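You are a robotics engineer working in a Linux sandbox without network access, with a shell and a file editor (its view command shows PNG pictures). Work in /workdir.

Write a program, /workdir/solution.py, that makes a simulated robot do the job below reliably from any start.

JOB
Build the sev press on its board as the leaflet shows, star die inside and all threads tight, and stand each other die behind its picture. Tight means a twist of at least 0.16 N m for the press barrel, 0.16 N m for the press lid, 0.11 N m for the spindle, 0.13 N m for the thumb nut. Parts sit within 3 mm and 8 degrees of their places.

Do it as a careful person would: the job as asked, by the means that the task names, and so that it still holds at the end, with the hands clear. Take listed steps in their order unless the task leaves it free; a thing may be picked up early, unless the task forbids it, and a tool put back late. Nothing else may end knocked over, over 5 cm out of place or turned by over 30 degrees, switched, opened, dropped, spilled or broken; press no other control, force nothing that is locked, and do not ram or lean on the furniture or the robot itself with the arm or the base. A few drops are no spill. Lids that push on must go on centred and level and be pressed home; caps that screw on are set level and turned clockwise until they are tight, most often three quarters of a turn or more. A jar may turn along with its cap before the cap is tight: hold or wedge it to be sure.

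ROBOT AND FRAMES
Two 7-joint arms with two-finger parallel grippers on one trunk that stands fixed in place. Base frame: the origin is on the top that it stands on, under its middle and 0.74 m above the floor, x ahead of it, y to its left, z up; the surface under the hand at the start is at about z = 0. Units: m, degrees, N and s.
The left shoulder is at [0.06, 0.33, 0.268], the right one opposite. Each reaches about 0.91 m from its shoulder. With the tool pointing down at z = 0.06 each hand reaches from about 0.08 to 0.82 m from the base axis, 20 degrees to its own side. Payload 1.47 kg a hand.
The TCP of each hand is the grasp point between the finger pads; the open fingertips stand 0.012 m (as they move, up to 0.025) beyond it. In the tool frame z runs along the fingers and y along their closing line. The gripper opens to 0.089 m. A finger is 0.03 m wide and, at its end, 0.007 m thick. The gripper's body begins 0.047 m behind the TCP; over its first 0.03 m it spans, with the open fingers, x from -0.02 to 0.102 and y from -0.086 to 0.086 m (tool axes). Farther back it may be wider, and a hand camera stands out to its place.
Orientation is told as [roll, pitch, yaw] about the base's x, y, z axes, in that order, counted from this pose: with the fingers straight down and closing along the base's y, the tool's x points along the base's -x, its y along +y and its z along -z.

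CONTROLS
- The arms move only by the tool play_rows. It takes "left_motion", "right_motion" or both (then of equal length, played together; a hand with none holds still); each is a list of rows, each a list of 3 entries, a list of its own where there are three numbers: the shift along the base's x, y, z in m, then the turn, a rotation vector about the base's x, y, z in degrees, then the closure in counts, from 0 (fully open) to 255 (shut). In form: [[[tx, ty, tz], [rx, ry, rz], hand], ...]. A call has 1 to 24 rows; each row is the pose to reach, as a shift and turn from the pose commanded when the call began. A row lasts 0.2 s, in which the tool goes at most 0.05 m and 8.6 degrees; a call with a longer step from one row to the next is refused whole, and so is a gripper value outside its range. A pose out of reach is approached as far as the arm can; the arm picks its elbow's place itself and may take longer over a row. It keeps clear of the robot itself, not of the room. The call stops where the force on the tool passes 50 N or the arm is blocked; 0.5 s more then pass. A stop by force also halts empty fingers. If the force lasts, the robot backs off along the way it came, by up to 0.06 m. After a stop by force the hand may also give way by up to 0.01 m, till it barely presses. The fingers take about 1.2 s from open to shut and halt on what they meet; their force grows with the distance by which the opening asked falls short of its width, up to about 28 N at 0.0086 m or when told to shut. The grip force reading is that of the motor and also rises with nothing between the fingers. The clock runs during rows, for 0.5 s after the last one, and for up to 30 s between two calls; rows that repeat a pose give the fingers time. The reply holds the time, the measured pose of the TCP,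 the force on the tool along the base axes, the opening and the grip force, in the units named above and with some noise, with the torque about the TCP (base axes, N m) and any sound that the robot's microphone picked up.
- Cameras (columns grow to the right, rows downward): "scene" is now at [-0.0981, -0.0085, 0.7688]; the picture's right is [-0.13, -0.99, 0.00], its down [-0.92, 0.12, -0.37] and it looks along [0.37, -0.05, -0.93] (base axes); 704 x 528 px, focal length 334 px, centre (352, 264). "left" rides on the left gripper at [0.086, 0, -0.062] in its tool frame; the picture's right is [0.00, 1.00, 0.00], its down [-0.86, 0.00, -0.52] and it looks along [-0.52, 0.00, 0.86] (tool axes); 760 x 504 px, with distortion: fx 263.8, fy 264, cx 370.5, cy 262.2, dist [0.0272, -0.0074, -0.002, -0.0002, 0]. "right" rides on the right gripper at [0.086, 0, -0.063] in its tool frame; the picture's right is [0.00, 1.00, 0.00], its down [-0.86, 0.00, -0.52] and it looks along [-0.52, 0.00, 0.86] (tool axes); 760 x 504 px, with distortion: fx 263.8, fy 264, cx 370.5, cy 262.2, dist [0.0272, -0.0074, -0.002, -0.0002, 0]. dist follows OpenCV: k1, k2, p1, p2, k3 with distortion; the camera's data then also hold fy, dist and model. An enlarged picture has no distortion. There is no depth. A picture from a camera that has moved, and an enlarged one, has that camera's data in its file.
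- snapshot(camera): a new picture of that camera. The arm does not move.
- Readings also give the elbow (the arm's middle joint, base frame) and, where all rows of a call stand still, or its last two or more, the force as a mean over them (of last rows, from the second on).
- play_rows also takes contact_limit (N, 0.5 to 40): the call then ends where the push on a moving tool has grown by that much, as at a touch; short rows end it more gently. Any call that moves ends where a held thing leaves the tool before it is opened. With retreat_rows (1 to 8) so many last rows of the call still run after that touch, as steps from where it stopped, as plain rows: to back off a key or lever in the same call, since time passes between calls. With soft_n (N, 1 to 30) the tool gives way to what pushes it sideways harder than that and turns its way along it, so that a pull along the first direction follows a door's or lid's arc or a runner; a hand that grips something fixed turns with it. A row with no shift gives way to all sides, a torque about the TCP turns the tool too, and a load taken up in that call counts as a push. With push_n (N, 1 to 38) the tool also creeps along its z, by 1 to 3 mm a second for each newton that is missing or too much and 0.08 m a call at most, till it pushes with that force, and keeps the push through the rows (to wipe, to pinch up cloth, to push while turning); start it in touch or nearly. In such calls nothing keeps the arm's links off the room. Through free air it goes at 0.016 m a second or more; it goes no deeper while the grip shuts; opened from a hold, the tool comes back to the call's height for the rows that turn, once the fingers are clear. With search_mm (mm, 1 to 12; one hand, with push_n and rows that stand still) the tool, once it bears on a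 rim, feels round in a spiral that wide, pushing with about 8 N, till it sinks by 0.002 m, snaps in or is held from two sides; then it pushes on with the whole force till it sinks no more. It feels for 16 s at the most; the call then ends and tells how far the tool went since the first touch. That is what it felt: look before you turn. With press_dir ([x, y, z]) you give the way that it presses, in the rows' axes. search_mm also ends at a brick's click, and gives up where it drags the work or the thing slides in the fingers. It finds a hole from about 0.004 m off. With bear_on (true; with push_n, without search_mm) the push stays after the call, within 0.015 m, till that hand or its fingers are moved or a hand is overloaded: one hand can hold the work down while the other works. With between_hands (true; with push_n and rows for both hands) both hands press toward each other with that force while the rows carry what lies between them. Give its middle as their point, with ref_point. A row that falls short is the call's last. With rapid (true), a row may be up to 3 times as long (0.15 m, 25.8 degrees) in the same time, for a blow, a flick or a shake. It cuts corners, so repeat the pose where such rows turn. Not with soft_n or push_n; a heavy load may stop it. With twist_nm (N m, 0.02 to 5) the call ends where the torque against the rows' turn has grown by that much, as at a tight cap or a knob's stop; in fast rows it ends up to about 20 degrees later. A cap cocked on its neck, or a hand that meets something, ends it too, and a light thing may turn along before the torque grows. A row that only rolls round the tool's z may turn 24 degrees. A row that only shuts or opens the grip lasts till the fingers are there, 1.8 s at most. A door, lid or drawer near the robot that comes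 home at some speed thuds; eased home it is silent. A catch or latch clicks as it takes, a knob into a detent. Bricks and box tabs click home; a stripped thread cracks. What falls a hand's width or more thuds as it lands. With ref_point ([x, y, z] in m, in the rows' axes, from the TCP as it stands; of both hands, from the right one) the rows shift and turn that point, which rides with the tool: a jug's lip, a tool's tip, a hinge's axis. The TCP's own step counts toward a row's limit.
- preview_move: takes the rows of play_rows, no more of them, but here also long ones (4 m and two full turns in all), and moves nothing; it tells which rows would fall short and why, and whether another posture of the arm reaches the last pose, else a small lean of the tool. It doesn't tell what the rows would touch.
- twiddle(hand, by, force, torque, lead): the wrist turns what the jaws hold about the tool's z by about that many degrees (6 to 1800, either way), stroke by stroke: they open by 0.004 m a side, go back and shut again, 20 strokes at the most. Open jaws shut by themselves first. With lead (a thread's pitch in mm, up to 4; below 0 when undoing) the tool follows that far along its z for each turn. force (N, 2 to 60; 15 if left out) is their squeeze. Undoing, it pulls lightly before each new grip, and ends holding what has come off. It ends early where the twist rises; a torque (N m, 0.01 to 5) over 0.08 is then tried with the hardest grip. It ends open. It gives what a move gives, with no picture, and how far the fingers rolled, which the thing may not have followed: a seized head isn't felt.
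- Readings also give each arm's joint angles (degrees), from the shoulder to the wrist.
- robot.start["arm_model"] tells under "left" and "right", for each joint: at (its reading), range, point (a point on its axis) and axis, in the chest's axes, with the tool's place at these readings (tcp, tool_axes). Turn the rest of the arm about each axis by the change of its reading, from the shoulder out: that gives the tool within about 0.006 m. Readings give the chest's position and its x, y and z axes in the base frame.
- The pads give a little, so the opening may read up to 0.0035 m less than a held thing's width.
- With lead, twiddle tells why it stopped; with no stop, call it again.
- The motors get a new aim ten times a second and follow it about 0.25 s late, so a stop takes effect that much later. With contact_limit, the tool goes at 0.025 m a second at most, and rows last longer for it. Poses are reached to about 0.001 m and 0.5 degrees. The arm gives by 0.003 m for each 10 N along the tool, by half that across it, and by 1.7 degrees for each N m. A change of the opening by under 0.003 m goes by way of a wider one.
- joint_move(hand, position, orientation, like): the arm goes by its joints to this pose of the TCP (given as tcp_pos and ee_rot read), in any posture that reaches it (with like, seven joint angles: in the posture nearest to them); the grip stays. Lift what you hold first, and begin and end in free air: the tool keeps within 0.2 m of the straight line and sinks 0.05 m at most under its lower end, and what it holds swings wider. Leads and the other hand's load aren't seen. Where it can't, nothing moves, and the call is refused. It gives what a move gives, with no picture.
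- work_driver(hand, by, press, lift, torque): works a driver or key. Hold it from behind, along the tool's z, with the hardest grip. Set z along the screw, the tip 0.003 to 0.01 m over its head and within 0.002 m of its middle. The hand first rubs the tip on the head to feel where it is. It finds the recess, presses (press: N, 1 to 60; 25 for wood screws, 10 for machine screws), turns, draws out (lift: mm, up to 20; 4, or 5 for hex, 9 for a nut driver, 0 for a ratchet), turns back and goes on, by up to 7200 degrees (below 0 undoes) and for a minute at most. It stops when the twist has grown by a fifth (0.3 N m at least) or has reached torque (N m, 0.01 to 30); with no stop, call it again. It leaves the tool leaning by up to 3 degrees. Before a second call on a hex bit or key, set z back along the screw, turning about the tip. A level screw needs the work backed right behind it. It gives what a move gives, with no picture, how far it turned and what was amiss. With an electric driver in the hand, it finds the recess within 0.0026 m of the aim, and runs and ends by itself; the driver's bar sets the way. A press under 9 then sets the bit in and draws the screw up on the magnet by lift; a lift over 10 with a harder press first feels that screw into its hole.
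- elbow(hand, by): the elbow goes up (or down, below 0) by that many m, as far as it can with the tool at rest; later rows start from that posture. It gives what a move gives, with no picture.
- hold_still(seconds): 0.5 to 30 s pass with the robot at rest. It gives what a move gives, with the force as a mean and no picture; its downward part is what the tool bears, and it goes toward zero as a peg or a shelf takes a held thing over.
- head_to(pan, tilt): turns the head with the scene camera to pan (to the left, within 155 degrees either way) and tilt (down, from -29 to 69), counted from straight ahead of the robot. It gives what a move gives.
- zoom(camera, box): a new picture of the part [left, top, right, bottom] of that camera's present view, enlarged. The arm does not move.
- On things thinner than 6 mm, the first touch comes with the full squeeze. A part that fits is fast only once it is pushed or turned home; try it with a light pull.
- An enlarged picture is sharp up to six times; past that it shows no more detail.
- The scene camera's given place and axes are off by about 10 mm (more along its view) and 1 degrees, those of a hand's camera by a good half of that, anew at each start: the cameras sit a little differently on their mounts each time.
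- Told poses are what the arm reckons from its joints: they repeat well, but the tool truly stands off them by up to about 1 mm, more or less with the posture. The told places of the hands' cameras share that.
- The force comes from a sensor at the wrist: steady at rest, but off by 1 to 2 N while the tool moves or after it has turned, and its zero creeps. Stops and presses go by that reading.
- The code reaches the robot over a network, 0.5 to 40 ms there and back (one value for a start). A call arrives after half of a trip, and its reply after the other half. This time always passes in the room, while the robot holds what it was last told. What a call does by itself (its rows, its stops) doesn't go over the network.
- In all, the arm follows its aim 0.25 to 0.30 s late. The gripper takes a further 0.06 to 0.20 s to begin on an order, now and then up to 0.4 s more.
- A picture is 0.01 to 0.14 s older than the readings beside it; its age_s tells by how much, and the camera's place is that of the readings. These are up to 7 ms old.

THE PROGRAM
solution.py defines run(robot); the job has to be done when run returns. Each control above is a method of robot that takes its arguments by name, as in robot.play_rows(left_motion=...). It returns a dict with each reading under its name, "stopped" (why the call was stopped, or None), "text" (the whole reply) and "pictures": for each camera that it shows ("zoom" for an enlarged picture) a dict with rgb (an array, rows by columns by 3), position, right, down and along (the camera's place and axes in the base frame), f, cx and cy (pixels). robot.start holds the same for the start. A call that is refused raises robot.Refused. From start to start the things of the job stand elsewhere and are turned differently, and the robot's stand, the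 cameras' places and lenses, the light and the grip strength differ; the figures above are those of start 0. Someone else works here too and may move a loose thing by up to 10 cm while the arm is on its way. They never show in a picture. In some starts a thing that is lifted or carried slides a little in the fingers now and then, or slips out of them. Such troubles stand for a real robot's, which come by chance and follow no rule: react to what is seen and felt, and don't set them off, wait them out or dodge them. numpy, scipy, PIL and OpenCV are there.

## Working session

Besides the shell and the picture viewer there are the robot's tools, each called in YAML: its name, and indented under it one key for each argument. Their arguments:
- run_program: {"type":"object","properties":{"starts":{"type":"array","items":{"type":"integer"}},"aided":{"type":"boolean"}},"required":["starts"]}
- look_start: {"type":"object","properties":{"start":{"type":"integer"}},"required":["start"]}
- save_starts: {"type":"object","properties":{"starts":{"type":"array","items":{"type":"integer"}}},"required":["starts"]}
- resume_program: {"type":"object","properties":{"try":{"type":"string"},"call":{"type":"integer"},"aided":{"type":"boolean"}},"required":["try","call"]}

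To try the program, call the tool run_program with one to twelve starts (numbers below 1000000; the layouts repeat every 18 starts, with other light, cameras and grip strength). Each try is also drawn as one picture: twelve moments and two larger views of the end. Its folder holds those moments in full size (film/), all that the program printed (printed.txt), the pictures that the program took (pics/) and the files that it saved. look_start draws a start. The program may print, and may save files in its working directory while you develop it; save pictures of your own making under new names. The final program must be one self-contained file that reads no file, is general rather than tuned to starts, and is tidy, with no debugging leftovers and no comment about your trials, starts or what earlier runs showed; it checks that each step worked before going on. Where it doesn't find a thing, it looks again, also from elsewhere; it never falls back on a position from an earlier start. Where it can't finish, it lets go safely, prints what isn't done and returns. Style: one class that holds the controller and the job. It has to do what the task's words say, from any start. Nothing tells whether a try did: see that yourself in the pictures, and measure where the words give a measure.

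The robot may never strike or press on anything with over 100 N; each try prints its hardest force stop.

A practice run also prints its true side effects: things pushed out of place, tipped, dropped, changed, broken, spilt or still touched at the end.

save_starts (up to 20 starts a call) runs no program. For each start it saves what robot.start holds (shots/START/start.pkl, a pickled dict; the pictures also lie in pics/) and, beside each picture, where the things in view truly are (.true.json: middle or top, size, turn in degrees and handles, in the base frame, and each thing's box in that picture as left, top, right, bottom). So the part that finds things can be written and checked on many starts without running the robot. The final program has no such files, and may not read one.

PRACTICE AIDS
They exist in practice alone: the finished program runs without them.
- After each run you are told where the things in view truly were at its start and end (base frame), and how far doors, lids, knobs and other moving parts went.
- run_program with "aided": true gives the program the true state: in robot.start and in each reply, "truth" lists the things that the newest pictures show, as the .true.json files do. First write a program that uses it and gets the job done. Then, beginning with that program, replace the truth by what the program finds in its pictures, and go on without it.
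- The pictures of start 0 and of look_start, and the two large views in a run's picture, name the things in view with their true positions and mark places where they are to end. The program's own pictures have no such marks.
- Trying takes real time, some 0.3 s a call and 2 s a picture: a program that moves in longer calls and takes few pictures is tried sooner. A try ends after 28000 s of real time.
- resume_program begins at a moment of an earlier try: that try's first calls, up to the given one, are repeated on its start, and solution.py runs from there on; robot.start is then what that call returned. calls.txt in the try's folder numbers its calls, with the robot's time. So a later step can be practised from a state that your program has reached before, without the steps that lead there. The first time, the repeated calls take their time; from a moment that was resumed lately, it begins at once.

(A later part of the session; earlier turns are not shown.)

```bash
cd /workdir; cat src/e_controller.py
```

```text
# ---------------------------------------------------------------- the job

HANDS = ("left", "right")
SIDE = {"left": 1, "right": -1}
OTHER = {"left": "right", "right": "left"}
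WRIST = np.array([-0.076, 0, -0.247])
COLUMNS = [tube(radius, z, x=60, y=y) for y in (330, -330) for radius, z in ((45, (0, 335)), (66, (0, 25)))]
MAST = [tube(58, (0, 47)), box((-133, 72), (-25, 25), (85, 107)), *placed(shift(x=0.022) @ turn("y", -15), [tube(22, (100, 800))])]
TABLE = box((-200, 900), (-900, 900), (-30, 0))
LOOSE = ("cross handle", "press barrel", "die ring", "press lid", "piston", "thumb nut")
FIXTURES = ("board", "leaflet", "die holder", "parts holder")
PRESS = ("die ring", "star die", "press barrel", "piston", "press lid", "spindle", "cross handle", "thumb nut")
STEEL = ("piston", "spindle")
WOODEN = ("board", "die holder", "parts holder")
DIES = SPARE_DIES + ("star die",)
DROPPED_IN = ("star die", "piston")
REVERSIBLE = DIES + ("cross handle",)
SLENDER = SPARE_DIES + ("spindle",)
PASSABLE = SLENDER + ("die ring", "press lid", "cross handle")
LEANS = np.array([-turn("xy", (roll, lean))[2, :3] for roll in range(-45, 46, 15) for lean in range(-45, 91, 5)])
LEVELS = np.array([0, 12, 18, 24]) * MM
SHUT = 255
HIGH = 0.35
CLOSE = 0.27
FOUND = 0.55
CLEAR = {"leaflet": 0.4, "press lid": 0.65, "thumb nut": 0.62}
RESTING = slack_of((4, 4, 0.6), (0.03, 0.03, 4))

# How a part is held: the fingertips' height over its origin, its width there, the opening to come
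# with and the opening to let go with (mm), and the step between the tool's possible yaws on it.
Grip = collections.namedtuple("Grip", "tips width coming leaving step")
GRIPS = {
    "die ring": Grip(8.8, 59, 74, 68, 60), "star die": Grip(-2.8, 50.8, 64, 60, 30),
    "press barrel": Grip(62, 52, 68, 64, 30), "piston": Grip(62, 14, 40, 17.5, 30),
    "press lid": Grip(3, 60, 74, 70, 30), "spindle": Grip(67, 22, 44, 34, 30),
    "cross handle": Grip(4.5, 22, 44, 32, 180), "thumb nut": Grip(7.5, 25, 40, 35, 30),
    "die holder": Grip(7, 70, 86, 84, 180), **dict.fromkeys(SPARE_DIES, Grip(0, 3, 20, 14, 180))}

# Where a part that has fallen can be gripped: the spot between the pads, which close along its y, the part's width
# there, how far the fingertips stop short of it (mm) and the step between the possible turns about its z (0: any).
Hold = collections.namedtuple("Hold", "spot width short step")
ON_EDGE = turn("x", 90)
HOLDS = {
    "die ring": [Hold(shift(z=0.01), 59, 0, 60)], "press lid": [Hold(shift(z=0.008), 60, 0, 0)],
    "press barrel": [Hold(shift(z=z), 52, 0, 0) for z in (0.03, 0.065)],
    "piston": [Hold(shift(z=z), 14, 0, 0) for z in (0.035, 0.055)],
    "spindle": [Hold(shift(z=0.045), 9.6, 0, 0), Hold(shift(z=0.03), 9.6, 0, 0), Hold(shift(z=0.076), 21.2, 0, 0)],
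    "thumb nut": [Hold(shift(z=0.008), 25, 0, 0), Hold(shift(z=0.0098) @ ON_EDGE, 19.6, 0, 180)],
    "cross handle": [Hold(shift(x=x, z=0.008) @ side, width, 0, 180)
                     for x in (-0.046, 0, 0.046) for side, width in ((np.eye(4), 22), (ON_EDGE, 14.8 if x else 7.7))],
    **dict.fromkeys(DIES, [Hold(turn("z", 90), 50.8, 0, 0), Hold(ON_EDGE, 3, 14, 180)])}

# Where a part goes: its mate, its seat's height on that, how far over the seat it begins to enter
# and how far over it the hand sets it (mm), and the step between its possible yaws there.
Seat = collections.namedtuple("Seat", "mate height entry rest step")
SEATS = {
    "die ring": Seat("board", 16, 8, 0, 60), "star die": Seat("die ring", 4.5, 18.5, 18, 30),
    "press barrel": Seat("die ring", 6, 14, 6.2, 30), "piston": Seat("press barrel", 0, 95, 18, 30),
    "press lid": Seat("press barrel", 83, 12, 6, 30), "spindle": Seat("press lid", -8, 36, 16.3, 90),
    "cross handle": Seat("spindle", 78, 18, 0, 90), "thumb nut": Seat("spindle", 90, 10, 6.3, 30),
    **dict.fromkeys(SPARE_DIES, Seat("board", 35.3, 14.5, 0, 180))}

# A thread's pitch (mm), the twist that counts as tight and the twist to aim for (N m).
Thread = collections.namedtuple("Thread", "pitch tight goal")
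THREADS = {"press barrel": Thread(2, 0.16, 0.23), "press lid": Thread(2, 0.16, 0.22),
           "spindle": Thread(4, 0.11, 0.17), "thumb nut": Thread(1, 0.13, 0.18)}


def from_shoulder(hand, point):
    return (point - [0.06, SIDE[hand] * 0.33, 0]) * [1, 1, 0]


def easy_yaw(hand, point):
    """The tool's yaw at which the last joint is in the middle of its range."""
    x, y, _ = from_shoulder(hand, point)
    return np.degrees(np.arctan2(y, x)) + 180


def clear_of_shoulder(hand, point):
    """The point, moved outward if it is too close to the shoulder for the hand to pass its height."""
    out = from_shoulder(hand, point)
    return point + out * max(0, 0.21 / np.linalg.norm(out) - 1)


def turned_over(name, at):
    return at @ pose(MODELS[name]["middle"]) @ turn("x", 180) @ pose(-MODELS[name]["middle"])


class SevPress:
    """The controller of the two arms and the job that it does."""

    def __init__(self, robot):
        self.robot = robot
        self.readings = dict(robot.start)
        self.bias = {hand: np.zeros(3) for hand in HANDS}
        self.arms = {hand: self.arm_model(hand) for hand in HANDS}
        self.aim = {hand: self.tool(hand) for hand in HANDS}
        self.closure = dict.fromkeys(HANDS, 0)
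        self.width = dict.fromkeys(HANDS, 0)
        self.dead_ends = {hand: [] for hand in HANDS}
        self.lens = {name: dict(f=p["f"], centre=np.array([p["cx"], p["cy"]]), size=np.array(p["rgb"].shape[1::-1]))
                     for name, p in robot.start["pictures"].items()}
        self.mount = {hand: inverse(self.tool(hand)) @ told_camera(robot.start["pictures"][hand]) for hand in HANDS}
        self.head = told_camera(robot.start["pictures"]["scene"])
        self.correction = {name: np.eye(4) for name in self.lens}
        self.body = COLUMNS + placed(turn("z", robot.start["head pan, tilt"][0]), MAST)
        self.table = None
        self.walls = []
        self.things = {}
        self.held = {}
        self.calibrated = False
        self.carrier = {}
        self.home = {}
        self.last_seen = {}
        self.blocked = []
        self.slots = {}
        self.built = []

    # ---- readings

    def call(self, control, **arguments):
        reply = getattr(self.robot, control)(**arguments)
        self.readings.update(reply)
        return reply

    def arm_model(self, hand):
        told = self.readings["arm_model"][hand]
        arm = {key: np.array(told[key], float) for key in ("point", "axis", "at", "range")}
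        arm["axis"] /= np.linalg.norm(arm["axis"], axis=1)[:, None]
        arm["tool"] = pose(told["tcp"], Rotation.from_matrix(np.array(told["tool_axes"]).T).as_matrix())
        arm["chest"] = pose(self.readings["chest position"])
        return arm

    def tool(self, hand):
        """The tool's pose, less the small offset between its reading and the told places of its camera."""
        place = self.readings[hand + "_tcp_pos"] + self.bias[hand]
        return pose(place) @ turn("xyz", self.readings[hand + "_ee_rot"]) @ turn("y", 180)

    def angles(self, hand):
        return np.array(self.readings[hand + "_joint angles"])

    def opening(self, hand):
        return self.readings[hand + "_grip_width"]

    def grips(self, hand):
        """Whether the fingers stand as they should on what they were shut on, or have been opened."""
        return self.closure[hand] < SHUT or abs(self.opening(hand) - self.width[hand]) < min(0.005, 0.6 * self.width[hand])

    def feel_load(self, hand):
        if hand in self.held:
            name, within = self.held[hand]
            if not self.grips(hand):
                raise LookupError(f"the {name} slipped out of the fingers")
            self.last_seen[name] = self.tool(hand) @ within

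    def place(self, name, at):
        """Notes a thing's new pose; what it carries goes with it."""
        for rider in [rider for rider, carrier in self.carrier.items() if carrier == name]:
            self.place(rider, at @ inverse(self.things[name]) @ self.things[rider])
        self.things[name] = at

    def forget(self, name):
        """Notes that a part no longer stands where it did."""
        self.last_seen[name] = self.things.pop(name)
        self.carrier.pop(name, None)

    def solids(self, without=()):
        """The robot's own columns and all things that stand somewhere."""
        return self.body + [solid for name, at in self.things.items() if name not in without
                            for solid in placed(at, MODELS[name]["solids"])]

    def on_table(self, points, margin=0.0):
        return ((points[..., :2] > self.table[0] + margin) & (points[..., :2] < self.table[1] - margin)).all(-1)

    def at_hand(self, point):
        """Whether a point is over the table and not among the robot's own columns."""
        return self.on_table(point) and point[0] > 0 and distance(self.body, point) > 0.02

    def obstacles(self, hand, without=()):
        """The solids in a hand's way, with the other hand if that holds something out."""
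        other = OTHER[hand]
        busy = hand_solids(self.opening(other)) + [CAMERA_SOLID] if other in self.held else []
        return self.solids(without) + self.walls + placed(self.tool(other), busy)

    # ---- moving

    def play(self, hand, poses, **options):
        """Plays these poses as rows, and gives the reason if it was stopped on the way."""
        for first in range(0, len(poses), 24):
            part = poses[first:first + 24]
            reply = self.call("play_rows", **{hand + "_motion": as_rows(self.aim[hand], part, self.closure[hand])}, **options)
            self.aim[hand] = self.tool(hand) if reply["stopped"] or "push_n" in options else part[-1]
            self.feel_load(hand)
            if reply["stopped"]:
                return reply["stopped"]
            if "out of reach" in reply["text"] and np.linalg.norm((self.tool(hand) - part[-1])[:3, 3]) > 0.004:
                self.aim[hand] = self.tool(hand)
                self.dead_ends[hand].append((part[-1][:3, 3], self.angles(hand)[5]))
                raise LookupError(f"the {hand} arm fell short")
        return None

    def move(self, hand, *waypoints, length=0.035, rest=2, **options):
        poses = along(self.aim[hand], list(waypoints), length, 8.4)
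        return self.play(hand, poses + poses[-1:] * rest, **options)

    def steer(self, hand, target, length=0.005, **options):
        """Moves on to a target, making up for how far the arm now lags behind its aim."""
        return self.move(hand, nudged(target, step_between(self.tool(hand), self.aim[hand])), length=length, rest=3, **options)

    def lift(self, hand, height, length=0.02):
        return self.move(hand, shift(z=height) @ self.aim[hand], length=length)

    def grip(self, hand, opening):
        self.closure[hand] = int(np.clip(round(SHUT * (1 - opening / 0.0893)), 0, SHUT))
        self.play(hand, [self.aim[hand]] * 2)

    def shut(self, hand, width):
        """Shuts the fingers. Tells whether they met something of this width."""
        self.width[hand] = width * MM
        self.grip(hand, 0)
        return self.grips(hand)

    def hand_skin(self, hand, opening, bare=False):
        """Points on the hand and on what it holds, in the tool's frame."""
        points = [skin_of(solid, 0.014) for solid in hand_solids(opening) + [CAMERA_SOLID]]
        if hand in self.held and not bare:
            name, at = self.held[hand]
            points.append(carry(at, MODELS[name]["skin"]))
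        return np.vstack(points)

    @staticmethod
    def clearance(skin, poses, solids):
        points = np.vstack([carry(p, skin) for p in poses])
        hubs = np.array([carry(p, skin.mean(0)) for p in poses])
        reach = np.linalg.norm(skin - skin.mean(0), axis=1).max() + 0.03
        return min(0.03, distance([s for s in solids if distance([s], hubs).min() < reach], points).min())

    def follow(self, hand, angles, waypoints):
        """The joint angles at the end of these waypoints, or None if the arm can't go through them."""
        arm, tall = self.arms[hand], self.walls + placed(self.things.get("leaflet", shift(z=-9)), MODELS["leaflet"]["solids"])
        needed = np.minimum([5, 3, 5, 3, 5, 5, 12], joint_room(arm, angles) - 1)
        for p in along(arm_chain(arm, angles)[0], waypoints, 0.04, 20):
            angles = arm_solve(arm, p, angles)
            if angles is None or (joint_room(arm, angles) < needed).any() or angles[3] < 25:
                return None
            if any(np.linalg.norm(p[:3, 3] - place) < 0.03 and angles[5] * bend > 0 for place, bend in self.dead_ends[hand]):
                return None
            joints = arm_chain(arm, angles)[1]
            links = np.vstack([segment_points(joints[3], joints[4], 6), joints[6], carry(p, WRIST * UP)])
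            if distance(tall if p[2, 2] < -0.9 else self.solids() + self.walls + [TABLE], links).min() < 0.06:
                return None
        return angles

    def in_reach(self, hand, waypoints):
        rows = as_rows(self.aim[hand], along(self.aim[hand], waypoints, 0.3, 90)[:24], self.closure[hand])
        return "every row is in reach" in self.call("preview_move", **{hand + "_motion": rows})["text"]

    def route(self, hand, opening, start, angles, target, then):
        """Waypoints (up, across, down) to the target, clear of all things, from which the arm can
        go on through the poses `then`; None if there are none."""
        skin, solids = self.hand_skin(hand, opening), self.obstacles(hand) + [TABLE]
        spin_step = step_between(start, target)[3:]
        angle = np.linalg.norm(spin_step)
        if np.linalg.norm(target[:2, 3] - start[:2, 3]) < 0.01 and angle < 0.1:
            return [target] if self.follow(hand, angles, [target, *then]) is not None else None
        spins = [spin_step] + ([spin_step * (1 - 2 * np.pi / angle)] if abs(spin_step[2]) > max(0.5, 0.8 * angle) else [])
        for detour, spin_step in itertools.product((0, 0.12), spins):
            for extra in (0, 0.025, 0.05, 0.08, 0.12, 0.17, 0.23, 0.3):
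                height = max(start[2, 3], target[2, 3]) + extra
                a, b = (np.r_[p[:2, 3], height] for p in (start, target))
                before, after = [], [target]
                if height > 0.2:
                    a, b = clear_of_shoulder(hand, a), clear_of_shoulder(hand, b)
                    before = [pose(np.r_[p[:2], max(0.2, start[2, 3])], start[:3, :3]) for p in (start[:, 3], a)]
                    after = [pose(np.r_[p[:2], max(0.2, target[2, 3])], target[:3, :3]) for p in (b, target[:, 3])] + after
                across = [nudged(pose(a + (b - a) * k + [detour * np.sin(np.pi * k), 0, 0], start[:3, :3]),
                                 np.r_[0, 0, 0, spin_step * k]) for k in np.linspace(0, 1, 5)]
                if self.clearance(skin, along(across[-1], after, 0.03, 15), solids) < 0.008:
                    return None
                poses = along(across[0], across, 0.03, 15)
< truncated lines 281-424 >
...ool = view["tool"] if hand == camera else self.tool(hand)
            view["hands"] += placed(tool, hand_solids(self.opening(hand)))
        return view

    def occluders(self, view, name):
        solids = self.solids(without=[name]) + view["hands"]
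        for hand, (held, at) in self.held.items():
            if held != name:
                solids += placed(view.get("tool", self.tool(hand)) @ at, MODELS[held]["solids"])
        return solids

    def measure(self, view, name, guess, reach, swing=0, slack=RESTING, plane=np.eye(3)):
        """Fits a thing near a guessed pose. Gives the pose and the share of its edges that were seen."""
        shape, others = MODELS[name], self.occluders(view, name)
        at, share = guess, 0
        for searched in (False, True):
            edges = visible_edges(view, shape, at, others)
            if len(edges) < 20:
                return guess, 0
            if searched:
                at, share = fit_edges([(view, edges)], at, at, slack)
            else:
                at = search_edges(view, edges, at, reach, swing, plane)
        return at, share

    def painted(self, view, name, size):
        """Marks in a view where a fallen part may show: 1 for metal like its own where no known
        thing is, 0.5 where a known thing may be the cause or may hide it, else 0."""
        tones, brush = colours(view), np.ones((1 + 2 * round(0.0025 / size),) * 2, np.uint8)
        joints = [arm_chain(self.arms[hand], self.angles(hand))[1] for hand in HANDS]
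        arms = [rod(arm[k], arm[k + 1], 0.075) for arm in joints for k in (1, 3)]
        pictures = placed(self.things["board"], [tube(19, (23, 25), x=x, y=y) for x, y in PICTURES])
        leaflet = placed(self.things["leaflet"], [box((-225, 225), (-110, 100), (0, 6))])
        board, known, hidden = (cv2.dilate(silhouette(view, solids), brush) for solids in (
            placed(self.things["board"], MODELS["board"]["solids"]), self.solids(without=[name, *WOODEN]) + pictures + leaflet, view["hands"] + arms))
        if name in STEEL:
            sheen = np.median(tones["light"][board > 0]) + 0.3 if board.any() else 0
            metal = np.maximum(tones["white"], tones["grey"] * ((board == 0) | (tones["light"] > sheen)))
        else:
            metal = np.maximum(tones["shiny"], tones["red"] * (1 - board) * (name == "cross handle"))
        metal = cv2.morphologyEx(cv2.morphologyEx((metal > 0.6).astype(np.uint8), cv2.MORPH_OPEN, np.ones((3, 3))), cv2.MORPH_CLOSE, brush)
        view["paint"] = np.where(hidden, 0.5, metal * (1 - 0.5 * known)).astype(np.float32)
        view["others"] = self.occluders(view, name)
        return view

    def strays(self, view, name):
        """The places where a view shows something unexplained that might be this part."""
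        size = pixel_size(view, on_level(view, np.array([view["rgb"].shape[1::-1]]) / 2, 0)[0])
        metal, found = (self.painted(view, name, size)["paint"] > 0.75).astype(np.uint8), []
        for contour in cv2.findContours(metal, cv2.RETR_EXTERNAL, cv2.CHAIN_APPROX_NONE)[0]:
            point = on_level(view, contour[:, 0], 0.015).mean(0)
            area = cv2.contourArea(contour) * (pixel_size(view, point) / MODELS[name]["radius"]) ** 2
            if 0.04 < area < 8:
                found.append(point)
        return found

    def search(self, views, names, near=None):
        """Finds these things in the views, the clearest first; near limits it to (point, radius)."""
        found = []
        for name, view in itertools.product(names, views):
            shape = MODELS[name]
            centre, radius = near or ((0.3, 0, 0), 0.7)
            spots = square_grid(radius, np.clip(shape["radius"] / 8, 0.004, 0.01)) + np.r_[centre[:2], 0]
            match = detect(view, shape, [(np.eye(4), shape["period"])], spots[self.on_table(spots)], self.occluders(view, name),
                           1.5 if self.calibrated else 8)
            if match and match[0] > CLEAR.get(name, 0.5):
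                found.append((*match, name))
        for merit, at, name in sorted(found, key=lambda item: -item[0]):
            if name not in self.things and distance(self.solids(), carry(at, MODELS[name]["skin"] * 0.8) + 2 * MM * UP).min() > 0:
                self.things[name] = at

    def overviews(self, whole=False):
        """Lots of views that cover the table: from the head and the parked hands, then from elsewhere."""
        for hand in HANDS:
            self.park(hand)
        views = [self.look("scene", np.array([0.3, y, 0]), 0.32) for y in (0.25, -0.25)] + ([self.look("scene")] if whole else [])
        yield views + [self.look(hand, np.array([0.25, SIDE[hand] * 0.4, 0]), 0.2) for hand in HANDS]
        for (x, y, yaw), hand in itertools.product(((0.25, 0.12, 180), (0.4, 0.25, 90), (0.2, 0.55, 270), (0.42, 0.45, 0)), HANDS):
            if self.travel([(hand, pointing_down((x, SIDE[hand] * y, 0.32), SIDE[hand] * yaw), [])]) is not None:
                yield [self.look(hand, part=(0.12, 0, 0.88, 0.76))]

    def measure_table(self):
        """Learns where the table ends: there is a wall behind it and other people's work at its sides."""
        for hand in HANDS:
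            self.park(hand)
        self.table = table_bounds(self.look("scene"))
        (_, right), (far, left) = self.table / MM
        self.walls = [box((far, far + 100), (-1200, 1200), (0, 900))] + [
            box((-200, far), (y + side * 120, y + side * 500), (0, 250)) for y, side in ((left, 1), (right, -1))]

    def survey(self, names):
        """Looks over the table for these things."""
        for name in names:
            self.things.pop(name, None)
        for views in self.overviews("leaflet" in names):
            for _ in range(2):
                self.search(views, [name for name in names if name not in self.things])
            if all(name in self.things for name in names):
                return
        raise RuntimeError("can't find the " + ", ".join(name for name in names if name not in self.things))

    def views_around(self, point, radius):
        """Takes a hand to three sides of a point, and gives a view of what lies within radius of it from each."""
        sides, last = [], None
        for _ in range(3):
            options = [(self.strain(hand, tool) / 2 + 15 * (back + extra) + 2 * (hand != last) + 4 * (apart < 75), hand, tool, [])
                       for hand in HANDS for back in (0, 0.08, 0.16) for extra in (0, 0.1) for yaw in range(0, 360, 30)
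                       for tool in [pointing_down(point + (0.07 + radius + extra) * UP, yaw) @ shift(x=back)]
                       for apart in [min((abs(wrap(yaw - side)) for side in sides), default=180)]
                       if apart > 40 and np.linalg.norm(from_shoulder(hand, tool[:3, 3])) > CLOSE]
            chosen = self.travel_cheaply(options, 0.08)
            if chosen:
                last = chosen[1]
                sides.append(tool_yaw(chosen[2]))
                yield self.look(last, point, radius)

    def haunts(self, name):
        """The places into which a part may fall as if it had been put there, each as (carrier, pose)."""
        haunts = [] if name in THREADS else [(SEATS[name].mate, seat) for seat, _ in self.seats(name)[:2]]
        return [(carrier, self.things[carrier] @ at) for carrier, at in haunts + self.home.get(name, [])]

    def examine(self, name, point, radius):
        """Looks for a fallen part within radius of a point. Gives the merit and the pose of its best
        match, and the middle of the strange metal there."""
        shape = MODELS[name]
        views = [self.painted(view, name, pixel_size(view, point)) for view in self.views_around(point, radius)]
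        if len(views) < 2:
            return 0, None, None
        rough = [coarser(view, point, shape["radius"] / 55) for view in views]
        centre = metal_centre(rough, shape, point, radius)
        guesses = [at for _, at in self.haunts(name) if np.linalg.norm(at[:3, 3] - point) < radius]
        guesses += [] if centre is None else [fit_lying(rough, shape, at, ((7, 5, 4), (4, 3, 2))) for at in lying_poses(rough, shape, centre)]

        def merit(at):
            slotted = ["board", "die holder"] if name in DIES and abs(at[2, 2]) < 0.4 else []
            sunk = distance(self.solids(without=[name, *slotted]) + [TABLE], carry(at, shape["core"])).min() < -0.003
            return 0 if sunk else np.mean([lying_merit(view, shape, at, 0.5 if name in STEEL else 2) for view in rough])

        fits = [fit_lying(views, shape, at, ((5, 4, 3, 2), (2, 1.6, 1.6))) for at in sorted(guesses, key=merit)[-4:]]
        return *max([(merit(at), at) for at in fits], key=lambda match: match[0], default=(0, None)), centre

    def hunt(self, name):
        """Finds a part that has fallen, wherever and however it lies."""
        shape = MODELS[name]
        near = carry(self.last_seen[name], shape["middle"]) * [1, 1, 0]
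        tight, column = shape["radius"] + 0.025, near + np.arange(0, 0.22, 0.01)[:, None] * UP
        top = column[distance(self.solids(without=["leaflet"]), column) < 0.04, 2].max(initial=0.03)
        haunts = [(carry(at, shape["middle"]), tight) for _, at in self.haunts(name)]
        places = [place for place in haunts if np.linalg.norm((place[0] - near)[:2]) < 0.04] + [(near + top / 2 * UP, 0.08 + top / 3)]
        tried, best, sure = [], (0, None), 0.3 if name in STEEL else 0.45
        for number, views in enumerate(itertools.chain([[]], self.overviews())):
            points = sorted((point for view in views for point in self.strays(view, name)), key=lambda point: np.linalg.norm(point - near))
            places += [(point, tight + 0.01) for point in points if self.at_hand(point)][:4] + (haunts if number else [])
            while places and best[0] < sure and len(tried) < 18:
                point, radius = places.pop(0)
                if all(np.linalg.norm(point - other) > 0.02 or radius < wide - 0.02 for other, wide in tried):
                    tried.append((point, radius))
                    merit, at, centre = self.examine(name, point, radius)
                    best = max(best, (merit, at), key=lambda match: match[0])
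                    places[:0] = [(centre, tight)] if centre is not None and self.at_hand(centre) else []
            if best[0] >= sure or (number and best[0] > 0.75 * sure and np.linalg.norm(best[1][:3, 3] - near) < 0.2):
                return self.settle(name, best[1])
        raise RuntimeError(f"can't find the {name}")

    def settle(self, name, at):
        """Notes how a fallen part lies; exactly so, where it lies level or has fallen into its holder or its seat.
        The barrel's ends look alike, so it is taken to point as nearly as it did before."""
        shape = MODELS[name]
        if shape["tilts"] == 90 and at[:3, 2] @ (UP if name in REVERSIBLE else self.last_seen[name][:3, 2]) < 0:
            at = turned_over(name, at)
        if abs(at[2, 2]) > 0.995:
            at = pose(carry(at, shape["middle"])) @ turn("z", yaw_of(at)) @ turn("x", 180 * (at[2, 2] < 0)) @ pose(-shape["middle"])
            gap = min(LEVELS - carry(at, shape["skin"])[:, 2].min(), key=abs)
            at = shift(z=gap * (abs(gap) < 0.003)) @ at
        self.things[name] = at
        for carrier, haunt in sorted(self.haunts(name), key=lambda haunt: abs(haunt[1][:3, 0] @ at[:3, 0])):
            if np.linalg.norm((at - haunt)[:3, 3]) < 0.004 and abs(at[:3, 2] @ haunt[:3, 2]) > 0.99:
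                self.things[name], self.carrier[name] = haunt, carrier

    def adjust(self, views, board_slack):
        """Corrects a camera's place on its mount, and the board's pose, by views of the board."""
        camera, board, sightings, nearer = views[0]["name"], self.things["board"], [], 0
        for view in views:
            loose, toward = slack_of((20, 20, 20), (2, 2, 3)), view["camera"][:3, 3] - board[:3, 3]
            for nearer in sorted(np.linspace(-0.09, 0.09, 7), key=lambda step, last=nearer: abs(step - last)):
                at, _ = self.measure(view, "board", pose(toward * nearer) @ board, 0.035, 5, loose)
                at, share = self.measure(view, "board", at, 0.002, 0, loose)
                if share > 0.8:
                    break
            if share > 0.7:
                edges = moved(at, visible_edges(view, MODELS["board"], at, self.occluders(view, "board")))
                spread = np.linalg.inv(edge_equations(view, edges, at[:3, 3], 2)[0]) + slack_of([0.25] * 3, [0.04] * 3)
                sightings.append((view["told"], inverse(view["camera"]) @ at, np.linalg.inv(np.linalg.cholesky(spread))))
        if len(sightings) < min(len(views), 3):
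            return False

        def misses(x):
            return np.concatenate([weight @ step_between(nudged(board, x[6:]), told @ nudged(np.eye(4), x[:6]) @ seen)
                                   for told, seen, weight in sightings]
                                  + [x[:6] / ([0.01] * 3 + [0.02] * 3), x[6:] / np.sqrt(np.diag(board_slack))])

        result = least_squares(misses, np.zeros(12), x_scale=0.001)
        if np.abs(result.fun).max() > 6:
            return False
        self.correction[camera] = nudged(np.eye(4), result.x[:6])
        self.things["board"] = nudged(board, result.x[6:])
        return True

    def calibrate(self, hand):
        """Views the board from three sides to learn where the hand's camera truly sits."""
        for _ in range(3):
            board = self.things["board"]
            self.things["board"] = shift(*board[:2, 3]) @ turn("z", yaw_of(board))
            middle, views, used = np.r_[board[:2, 3], 0.024], [], []
            for wish in (-90, 0, 90):
                yaws = sorted(range(-150, 151, 30), key=lambda yaw: abs(yaw - wish))
                yaws = [yaw for yaw in yaws if all(abs(wrap(yaw - other)) >= 60 for other in used)]
                targets = [pointing_down(middle + 0.17 * UP, easy_yaw(hand, middle) + yaw) @ shift(x=0.04) for yaw in yaws]
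                number = self.travel([(hand, target, []) for target in targets])
                if number is not None:
                    views.append(self.look(hand, middle, 0.13))
                    used.append(yaws[number])
            if len(views) == 3 and self.adjust(views, slack_of((30, 30, 0.01), (0.01, 0.01, 5))):
                rows = np.vstack([np.c_[view["read"][:3, :3], np.eye(3, 2)] for view in views])
                gaps = np.concatenate([(view["told"] - view["read"])[:3, 3] for view in views])
                offsets = np.linalg.lstsq(rows, gaps, rcond=None)[0]
                axes = Rotation.from_matrix([(inverse(view["read"]) @ view["told"])[:3, :3] for view in views]).mean()
                self.mount[hand] = pose(offsets[:3], axes.as_matrix())
                self.bias[hand][:2] += offsets[3:]
                return
            self.survey(["board"])
        raise RuntimeError(f"can't calibrate the {hand} camera")
```

```bash
cd /workdir; sed -n 276,430p src/e_controller.py; cat src/d_arm.py
```

```text
                across = [nudged(pose(a + (b - a) * k + [detour * np.sin(np.pi * k), 0, 0], start[:3, :3]),
                                 np.r_[0, 0, 0, spin_step * k]) for k in np.linspace(0, 1, 5)]
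                if self.clearance(skin, along(across[-1], after, 0.03, 15), solids) < 0.008:
                    return None
                poses = along(across[0], across, 0.03, 15)
                if self.clearance(skin, poses + [shift(z=-0.015) @ p for p in poses if hand in self.held], solids) > 0.015:
                    if self.follow(hand, angles, before + across + after + list(then)) is not None:
                        return before + across + after
                    break
        return None

    def parking(self, hand):
        """The pose and posture, high over the table and to the side, in which the arm waits."""
        at = pointing_down((0.34, SIDE[hand] * 0.46, HIGH), 180 + SIDE[hand] * 25)
        return at, arm_solve(self.arms[hand], at, [-25, -30, 0, 130, 0, 80, 0], 0)

    def overhand(self, hand, target, way):
        """A pose and posture with the wrist outside the tool, from which the arm gets at a target close to its shoulder."""
        arm = self.arms[hand]
        angles = np.array([0, -20, -50 * way, 120, 150 * way, -75, 0])
        at = arm_chain(arm, angles)[0]
        at = pointing_down(np.r_[at[:2, 3], HIGH], tool_yaw(at))
        angles = arm_solve(arm, at, angles)
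        swing = wrap(easy_yaw(hand, target[:3, 3]) - easy_yaw(hand, at[:3, 3]))
        angles[0] += swing * arm["axis"][0, 2]
        angles[6] = wrap(angles[6] + (tool_yaw(target) - tool_yaw(at) - swing) * arm_chain(arm, angles)[2][6, 2])
        angles = np.clip(angles, arm["range"][:, 0] + 8, arm["range"][:, 1] - 8)
        return arm_chain(arm, angles)[0], angles

    def rise(self, hand):
        """Takes the hand up over everything, clear of its shoulder and not too far from it."""
        start = self.aim[hand]
        out = from_shoulder(hand, start[:3, 3])
        reach = np.linalg.norm(out)
        for height, farthest in itertools.product((0.2, 0.15, 0.13), (0.9, 0.6, 0.5, 0.4)):
            low = shift(z=max(0, height - start[2, 3])) @ start
            across = pose(out * (np.clip(reach, 0.25, farthest) / reach - 1))
            waypoints = [low, across @ low if reach < 0.25 else low, across @ shift(z=max(0, HIGH - start[2, 3])) @ start]
            if np.allclose(start, waypoints[-1], atol=0.01):
                return
            if self.in_reach(hand, waypoints):
                break
        self.move(hand, *waypoints, length=0.045, rest=0)

    def swing(self, hand, angles):
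        at = arm_chain(self.arms[hand], angles)[0] @ turn("y", 180)
        self.call("joint_move", hand=hand, position=at[:3, 3].tolist(), like=angles.tolist(),
                  orientation=Rotation.from_matrix(at[:3, :3]).as_euler("xyz", degrees=True).tolist())
        self.aim[hand] = self.tool(hand)
        self.feel_load(hand)

    def go_home(self, hand, angles):
        """Takes the arm to a high posture: in short moves where the wrist bends over with a load, or where one move is refused."""
        if np.abs(self.angles(hand) - angles).max() <= 8:
            return
        if max(self.angles(hand)[5], angles[5]) < 0:
            self.park(hand)
        self.rise(hand)
        start = self.angles(hand)
        bends_over = start[5] * angles[5] < 0
        if hand not in self.held or not bends_over:
            with contextlib.suppress(self.robot.Refused):
                return self.swing(hand, angles)
        for share, bend in ((0.17, -58), (0.33, -30), (0.5, -15), (0.5, 15), (0.75, 50)):
            midway = start + share * (angles - start)
            midway[5] = bend * np.sign(angles[5]) if bends_over else midway[5]
            if arm_chain(self.arms[hand], midway)[0][2, 3] > 0.27:
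                with contextlib.suppress(self.robot.Refused):
                    self.swing(hand, midway)
        self.swing(hand, angles)

    def park(self, hand):
        self.go_home(hand, self.parking(hand)[1])

    def travel(self, options, opening=None):
        """Goes to the first of these (hand, target, poses to go on through) that can be reached: from where
        the arm is, else by way of another posture. Gives its number, or None."""
        refused = []
        for stage, (number, (hand, target, then)) in itertools.product(("here", "parked", 1, -1), list(enumerate(options))):
            close = np.linalg.norm(from_shoulder(hand, target[:3, 3])) < CLOSE
            if (stage, hand) in refused:
                continue
            if stage == "here" and (close or hand in self.held or self.angles(hand)[5] > 0):
                start, angles = self.aim[hand], self.angles(hand)
            elif stage == "parked":
                start, angles = self.parking(hand)
            elif stage != "here" and close and from_shoulder(hand, target[:3, 3])[0] > -0.05:
                start, angles = self.overhand(hand, target, stage)
            else:
                continue
            waypoints = self.route(hand, opening or self.opening(hand), start, angles, target, then)
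            if waypoints is None:
                continue
            if OTHER[hand] not in self.held:
                self.park(OTHER[hand])
            try:
                self.go_home(hand, angles)
            except self.robot.Refused:
                refused.append((stage, hand))
                continue
            if opening and abs(opening - self.opening(hand)) > 0.003:
                self.grip(hand, opening)
            if self.in_reach(hand, waypoints + list(then)):
                stopped = self.move(hand, *waypoints, length=0.03 if hand in self.held else 0.045, rest=3)
                if stopped:
                    raise RuntimeError(f"the {hand} arm was stopped on its way: {stopped}")
                return number
        return None

    def travel_cheaply(self, options, opening=None):
        """Goes to one of the cheapest of these (cost, hand, target, poses to go on through, ...) that can
        be reached, and gives it; else None."""
        options = sorted(options, key=lambda option: option[0])
        for first in range(0, min(len(options), 180), 6):
            number = self.travel([option[1:4] for option in options[first:first + 6]], opening)
            if number is not None:
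                return options[first + number]
        return None

    @staticmethod
    def strain(hand, tool, wish=0):
        """How far a pose is from the arm's easiest ones."""
        off = wrap(tool_yaw(tool) - easy_yaw(hand, tool[:3, 3]) - wish)
        return abs(off) / 90 + 8 * abs(np.linalg.norm(from_shoulder(hand, carry(tool, WRIST * UP))) - 0.4)

    # ---- seeing

    def look(self, camera, point=None, radius=None, part=(0, 0, 1, 1)):
        """An enlarged view of what lies within radius of a point, or of a part of the camera's picture."""
        lens = self.lens[camera]
        frame = np.array(part) * np.tile(lens["size"], 2)
        if point is not None:
            told = self.head if camera == "scene" else self.tool(camera) @ self.mount[camera]
            seen = carry(inverse(told @ self.correction[camera]), point)
            half = lens["size"] / 2 * np.clip(2 * lens["f"] * radius * np.linalg.norm(seen) / seen[2] ** 2 / lens["size"][1], 1 / 6, 1)
            middle = np.clip(pixels(lens, seen), half, lens["size"] - half)
            frame = np.r_[middle - half, middle + half]
        picture = self.call("zoom", camera=camera, box=[round(v) for v in frame])["pictures"]["zoom"]
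        told = told_camera(picture)
        view = dict(name=camera, rgb=picture["rgb"], f=picture["f"], centre=np.array([picture["cx"], picture["cy"]]) - 0.5,
                    told=told, camera=told @ self.correction[camera], hands=[])
        if camera == "scene":
            self.head = told
        else:
            view["tool"], view["read"] = told @ inverse(self.mount[camera]), self.tool(camera)
            if self.calibrated:
                self.bias[camera] += 0.3 * (view["tool"] - view["read"])[:3, 3]
        for hand in HANDS:
            tool = view["tool"] if hand == camera else self.tool(hand)
            view["hands"] += placed(tool, hand_solids(self.opening(hand)))
        return view

    def occluders(self, view, name):
        solids = self.solids(without=[name]) + view["hands"]
        for hand, (held, at) in self.held.items():
# ---------------------------------------------------------------- the arms

def spin(axis, radians):
    cross = np.array([[0, -axis[2], axis[1]], [axis[2], 0, -axis[0]], [-axis[1], axis[0], 0]])
    return np.eye(3) + np.sin(radians) * cross + (1 - np.cos(radians)) * cross @ cross


def arm_chain(arm, angles):
    """The tool's pose, and the joints' points and axes, at these joint angles."""
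    a, points, axes = arm["chest"], [], []
    for point, axis, angle in zip(arm["point"], arm["axis"], np.radians(angles - arm["at"])):
        points.append(carry(a, point))
        axes.append(a[:3, :3] @ axis)
        turned = spin(axis, angle)
        a = a @ pose(point - turned @ point, turned)
    return a @ arm["tool"], np.array(points), np.array(axes)


def arm_solve(arm, target, angles, wrist=None):
    """Joint angles near the given ones for this tool pose, with joint 5 near wrist if that is
    given; None if there are none. The joints' ranges aren't heeded."""
    angles = np.array(angles, float)
    for _ in range(60):
        tool, points, axes = arm_chain(arm, angles)
        miss = step_between(tool, target) * [1, 1, 1, 0.3, 0.3, 0.3]
        jacobian = np.r_[np.cross(axes, tool[:3, 3] - points).T, 0.3 * axes.T]
        if wrist is not None:
            jacobian = np.r_[jacobian, [[0, 0, 0.002, 0, 0, 0, 0], [0, 0, 0, 0, 0.006, 0, 0]]]
            miss = np.r_[miss, np.radians([-0.002 * angles[2], 0.006 * (wrist - angles[4])])]
        step = np.degrees(np.linalg.solve(jacobian.T @ jacobian + 2e-5 * np.eye(7), jacobian.T @ miss))
        angles += step * min(1, 20 / (np.abs(step).max() + 1e-9))
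        if np.abs(step).max() < 0.1:
            break
    return angles if np.linalg.norm(miss[:6]) < 0.002 else None


def joint_room(arm, angles):
    """How many degrees each joint is from the end of its range."""
    return np.minimum(angles - arm["range"][:, 0], arm["range"][:, 1] - angles)


def segment_points(a, b, count):
    return a + np.linspace(0, 1, count)[:, None] * (b - a)


def between(a, b, length, degrees):
    """Evenly spaced poses from a (left out) to b."""
    step = step_between(a, b)
    count = max(1, int(np.ceil(max(np.linalg.norm(step[:3]) / length, np.degrees(np.linalg.norm(step[3:])) / degrees) - 1e-6)))
    return [nudged(a, step * (i + 1) / count) for i in range(count)]


def along(start, waypoints, length, degrees):
    legs = [(a, b) for a, b in zip([start] + waypoints, waypoints) if not np.allclose(a, b)]
    return [p for a, b in legs for p in between(a, b, length, degrees)] or [start]


def as_rows(start, poses, closure):
    steps = [step_between(start, p) for p in poses]
    return [[s[:3].tolist(), np.degrees(s[3:]).tolist(), closure] for s in steps]
```

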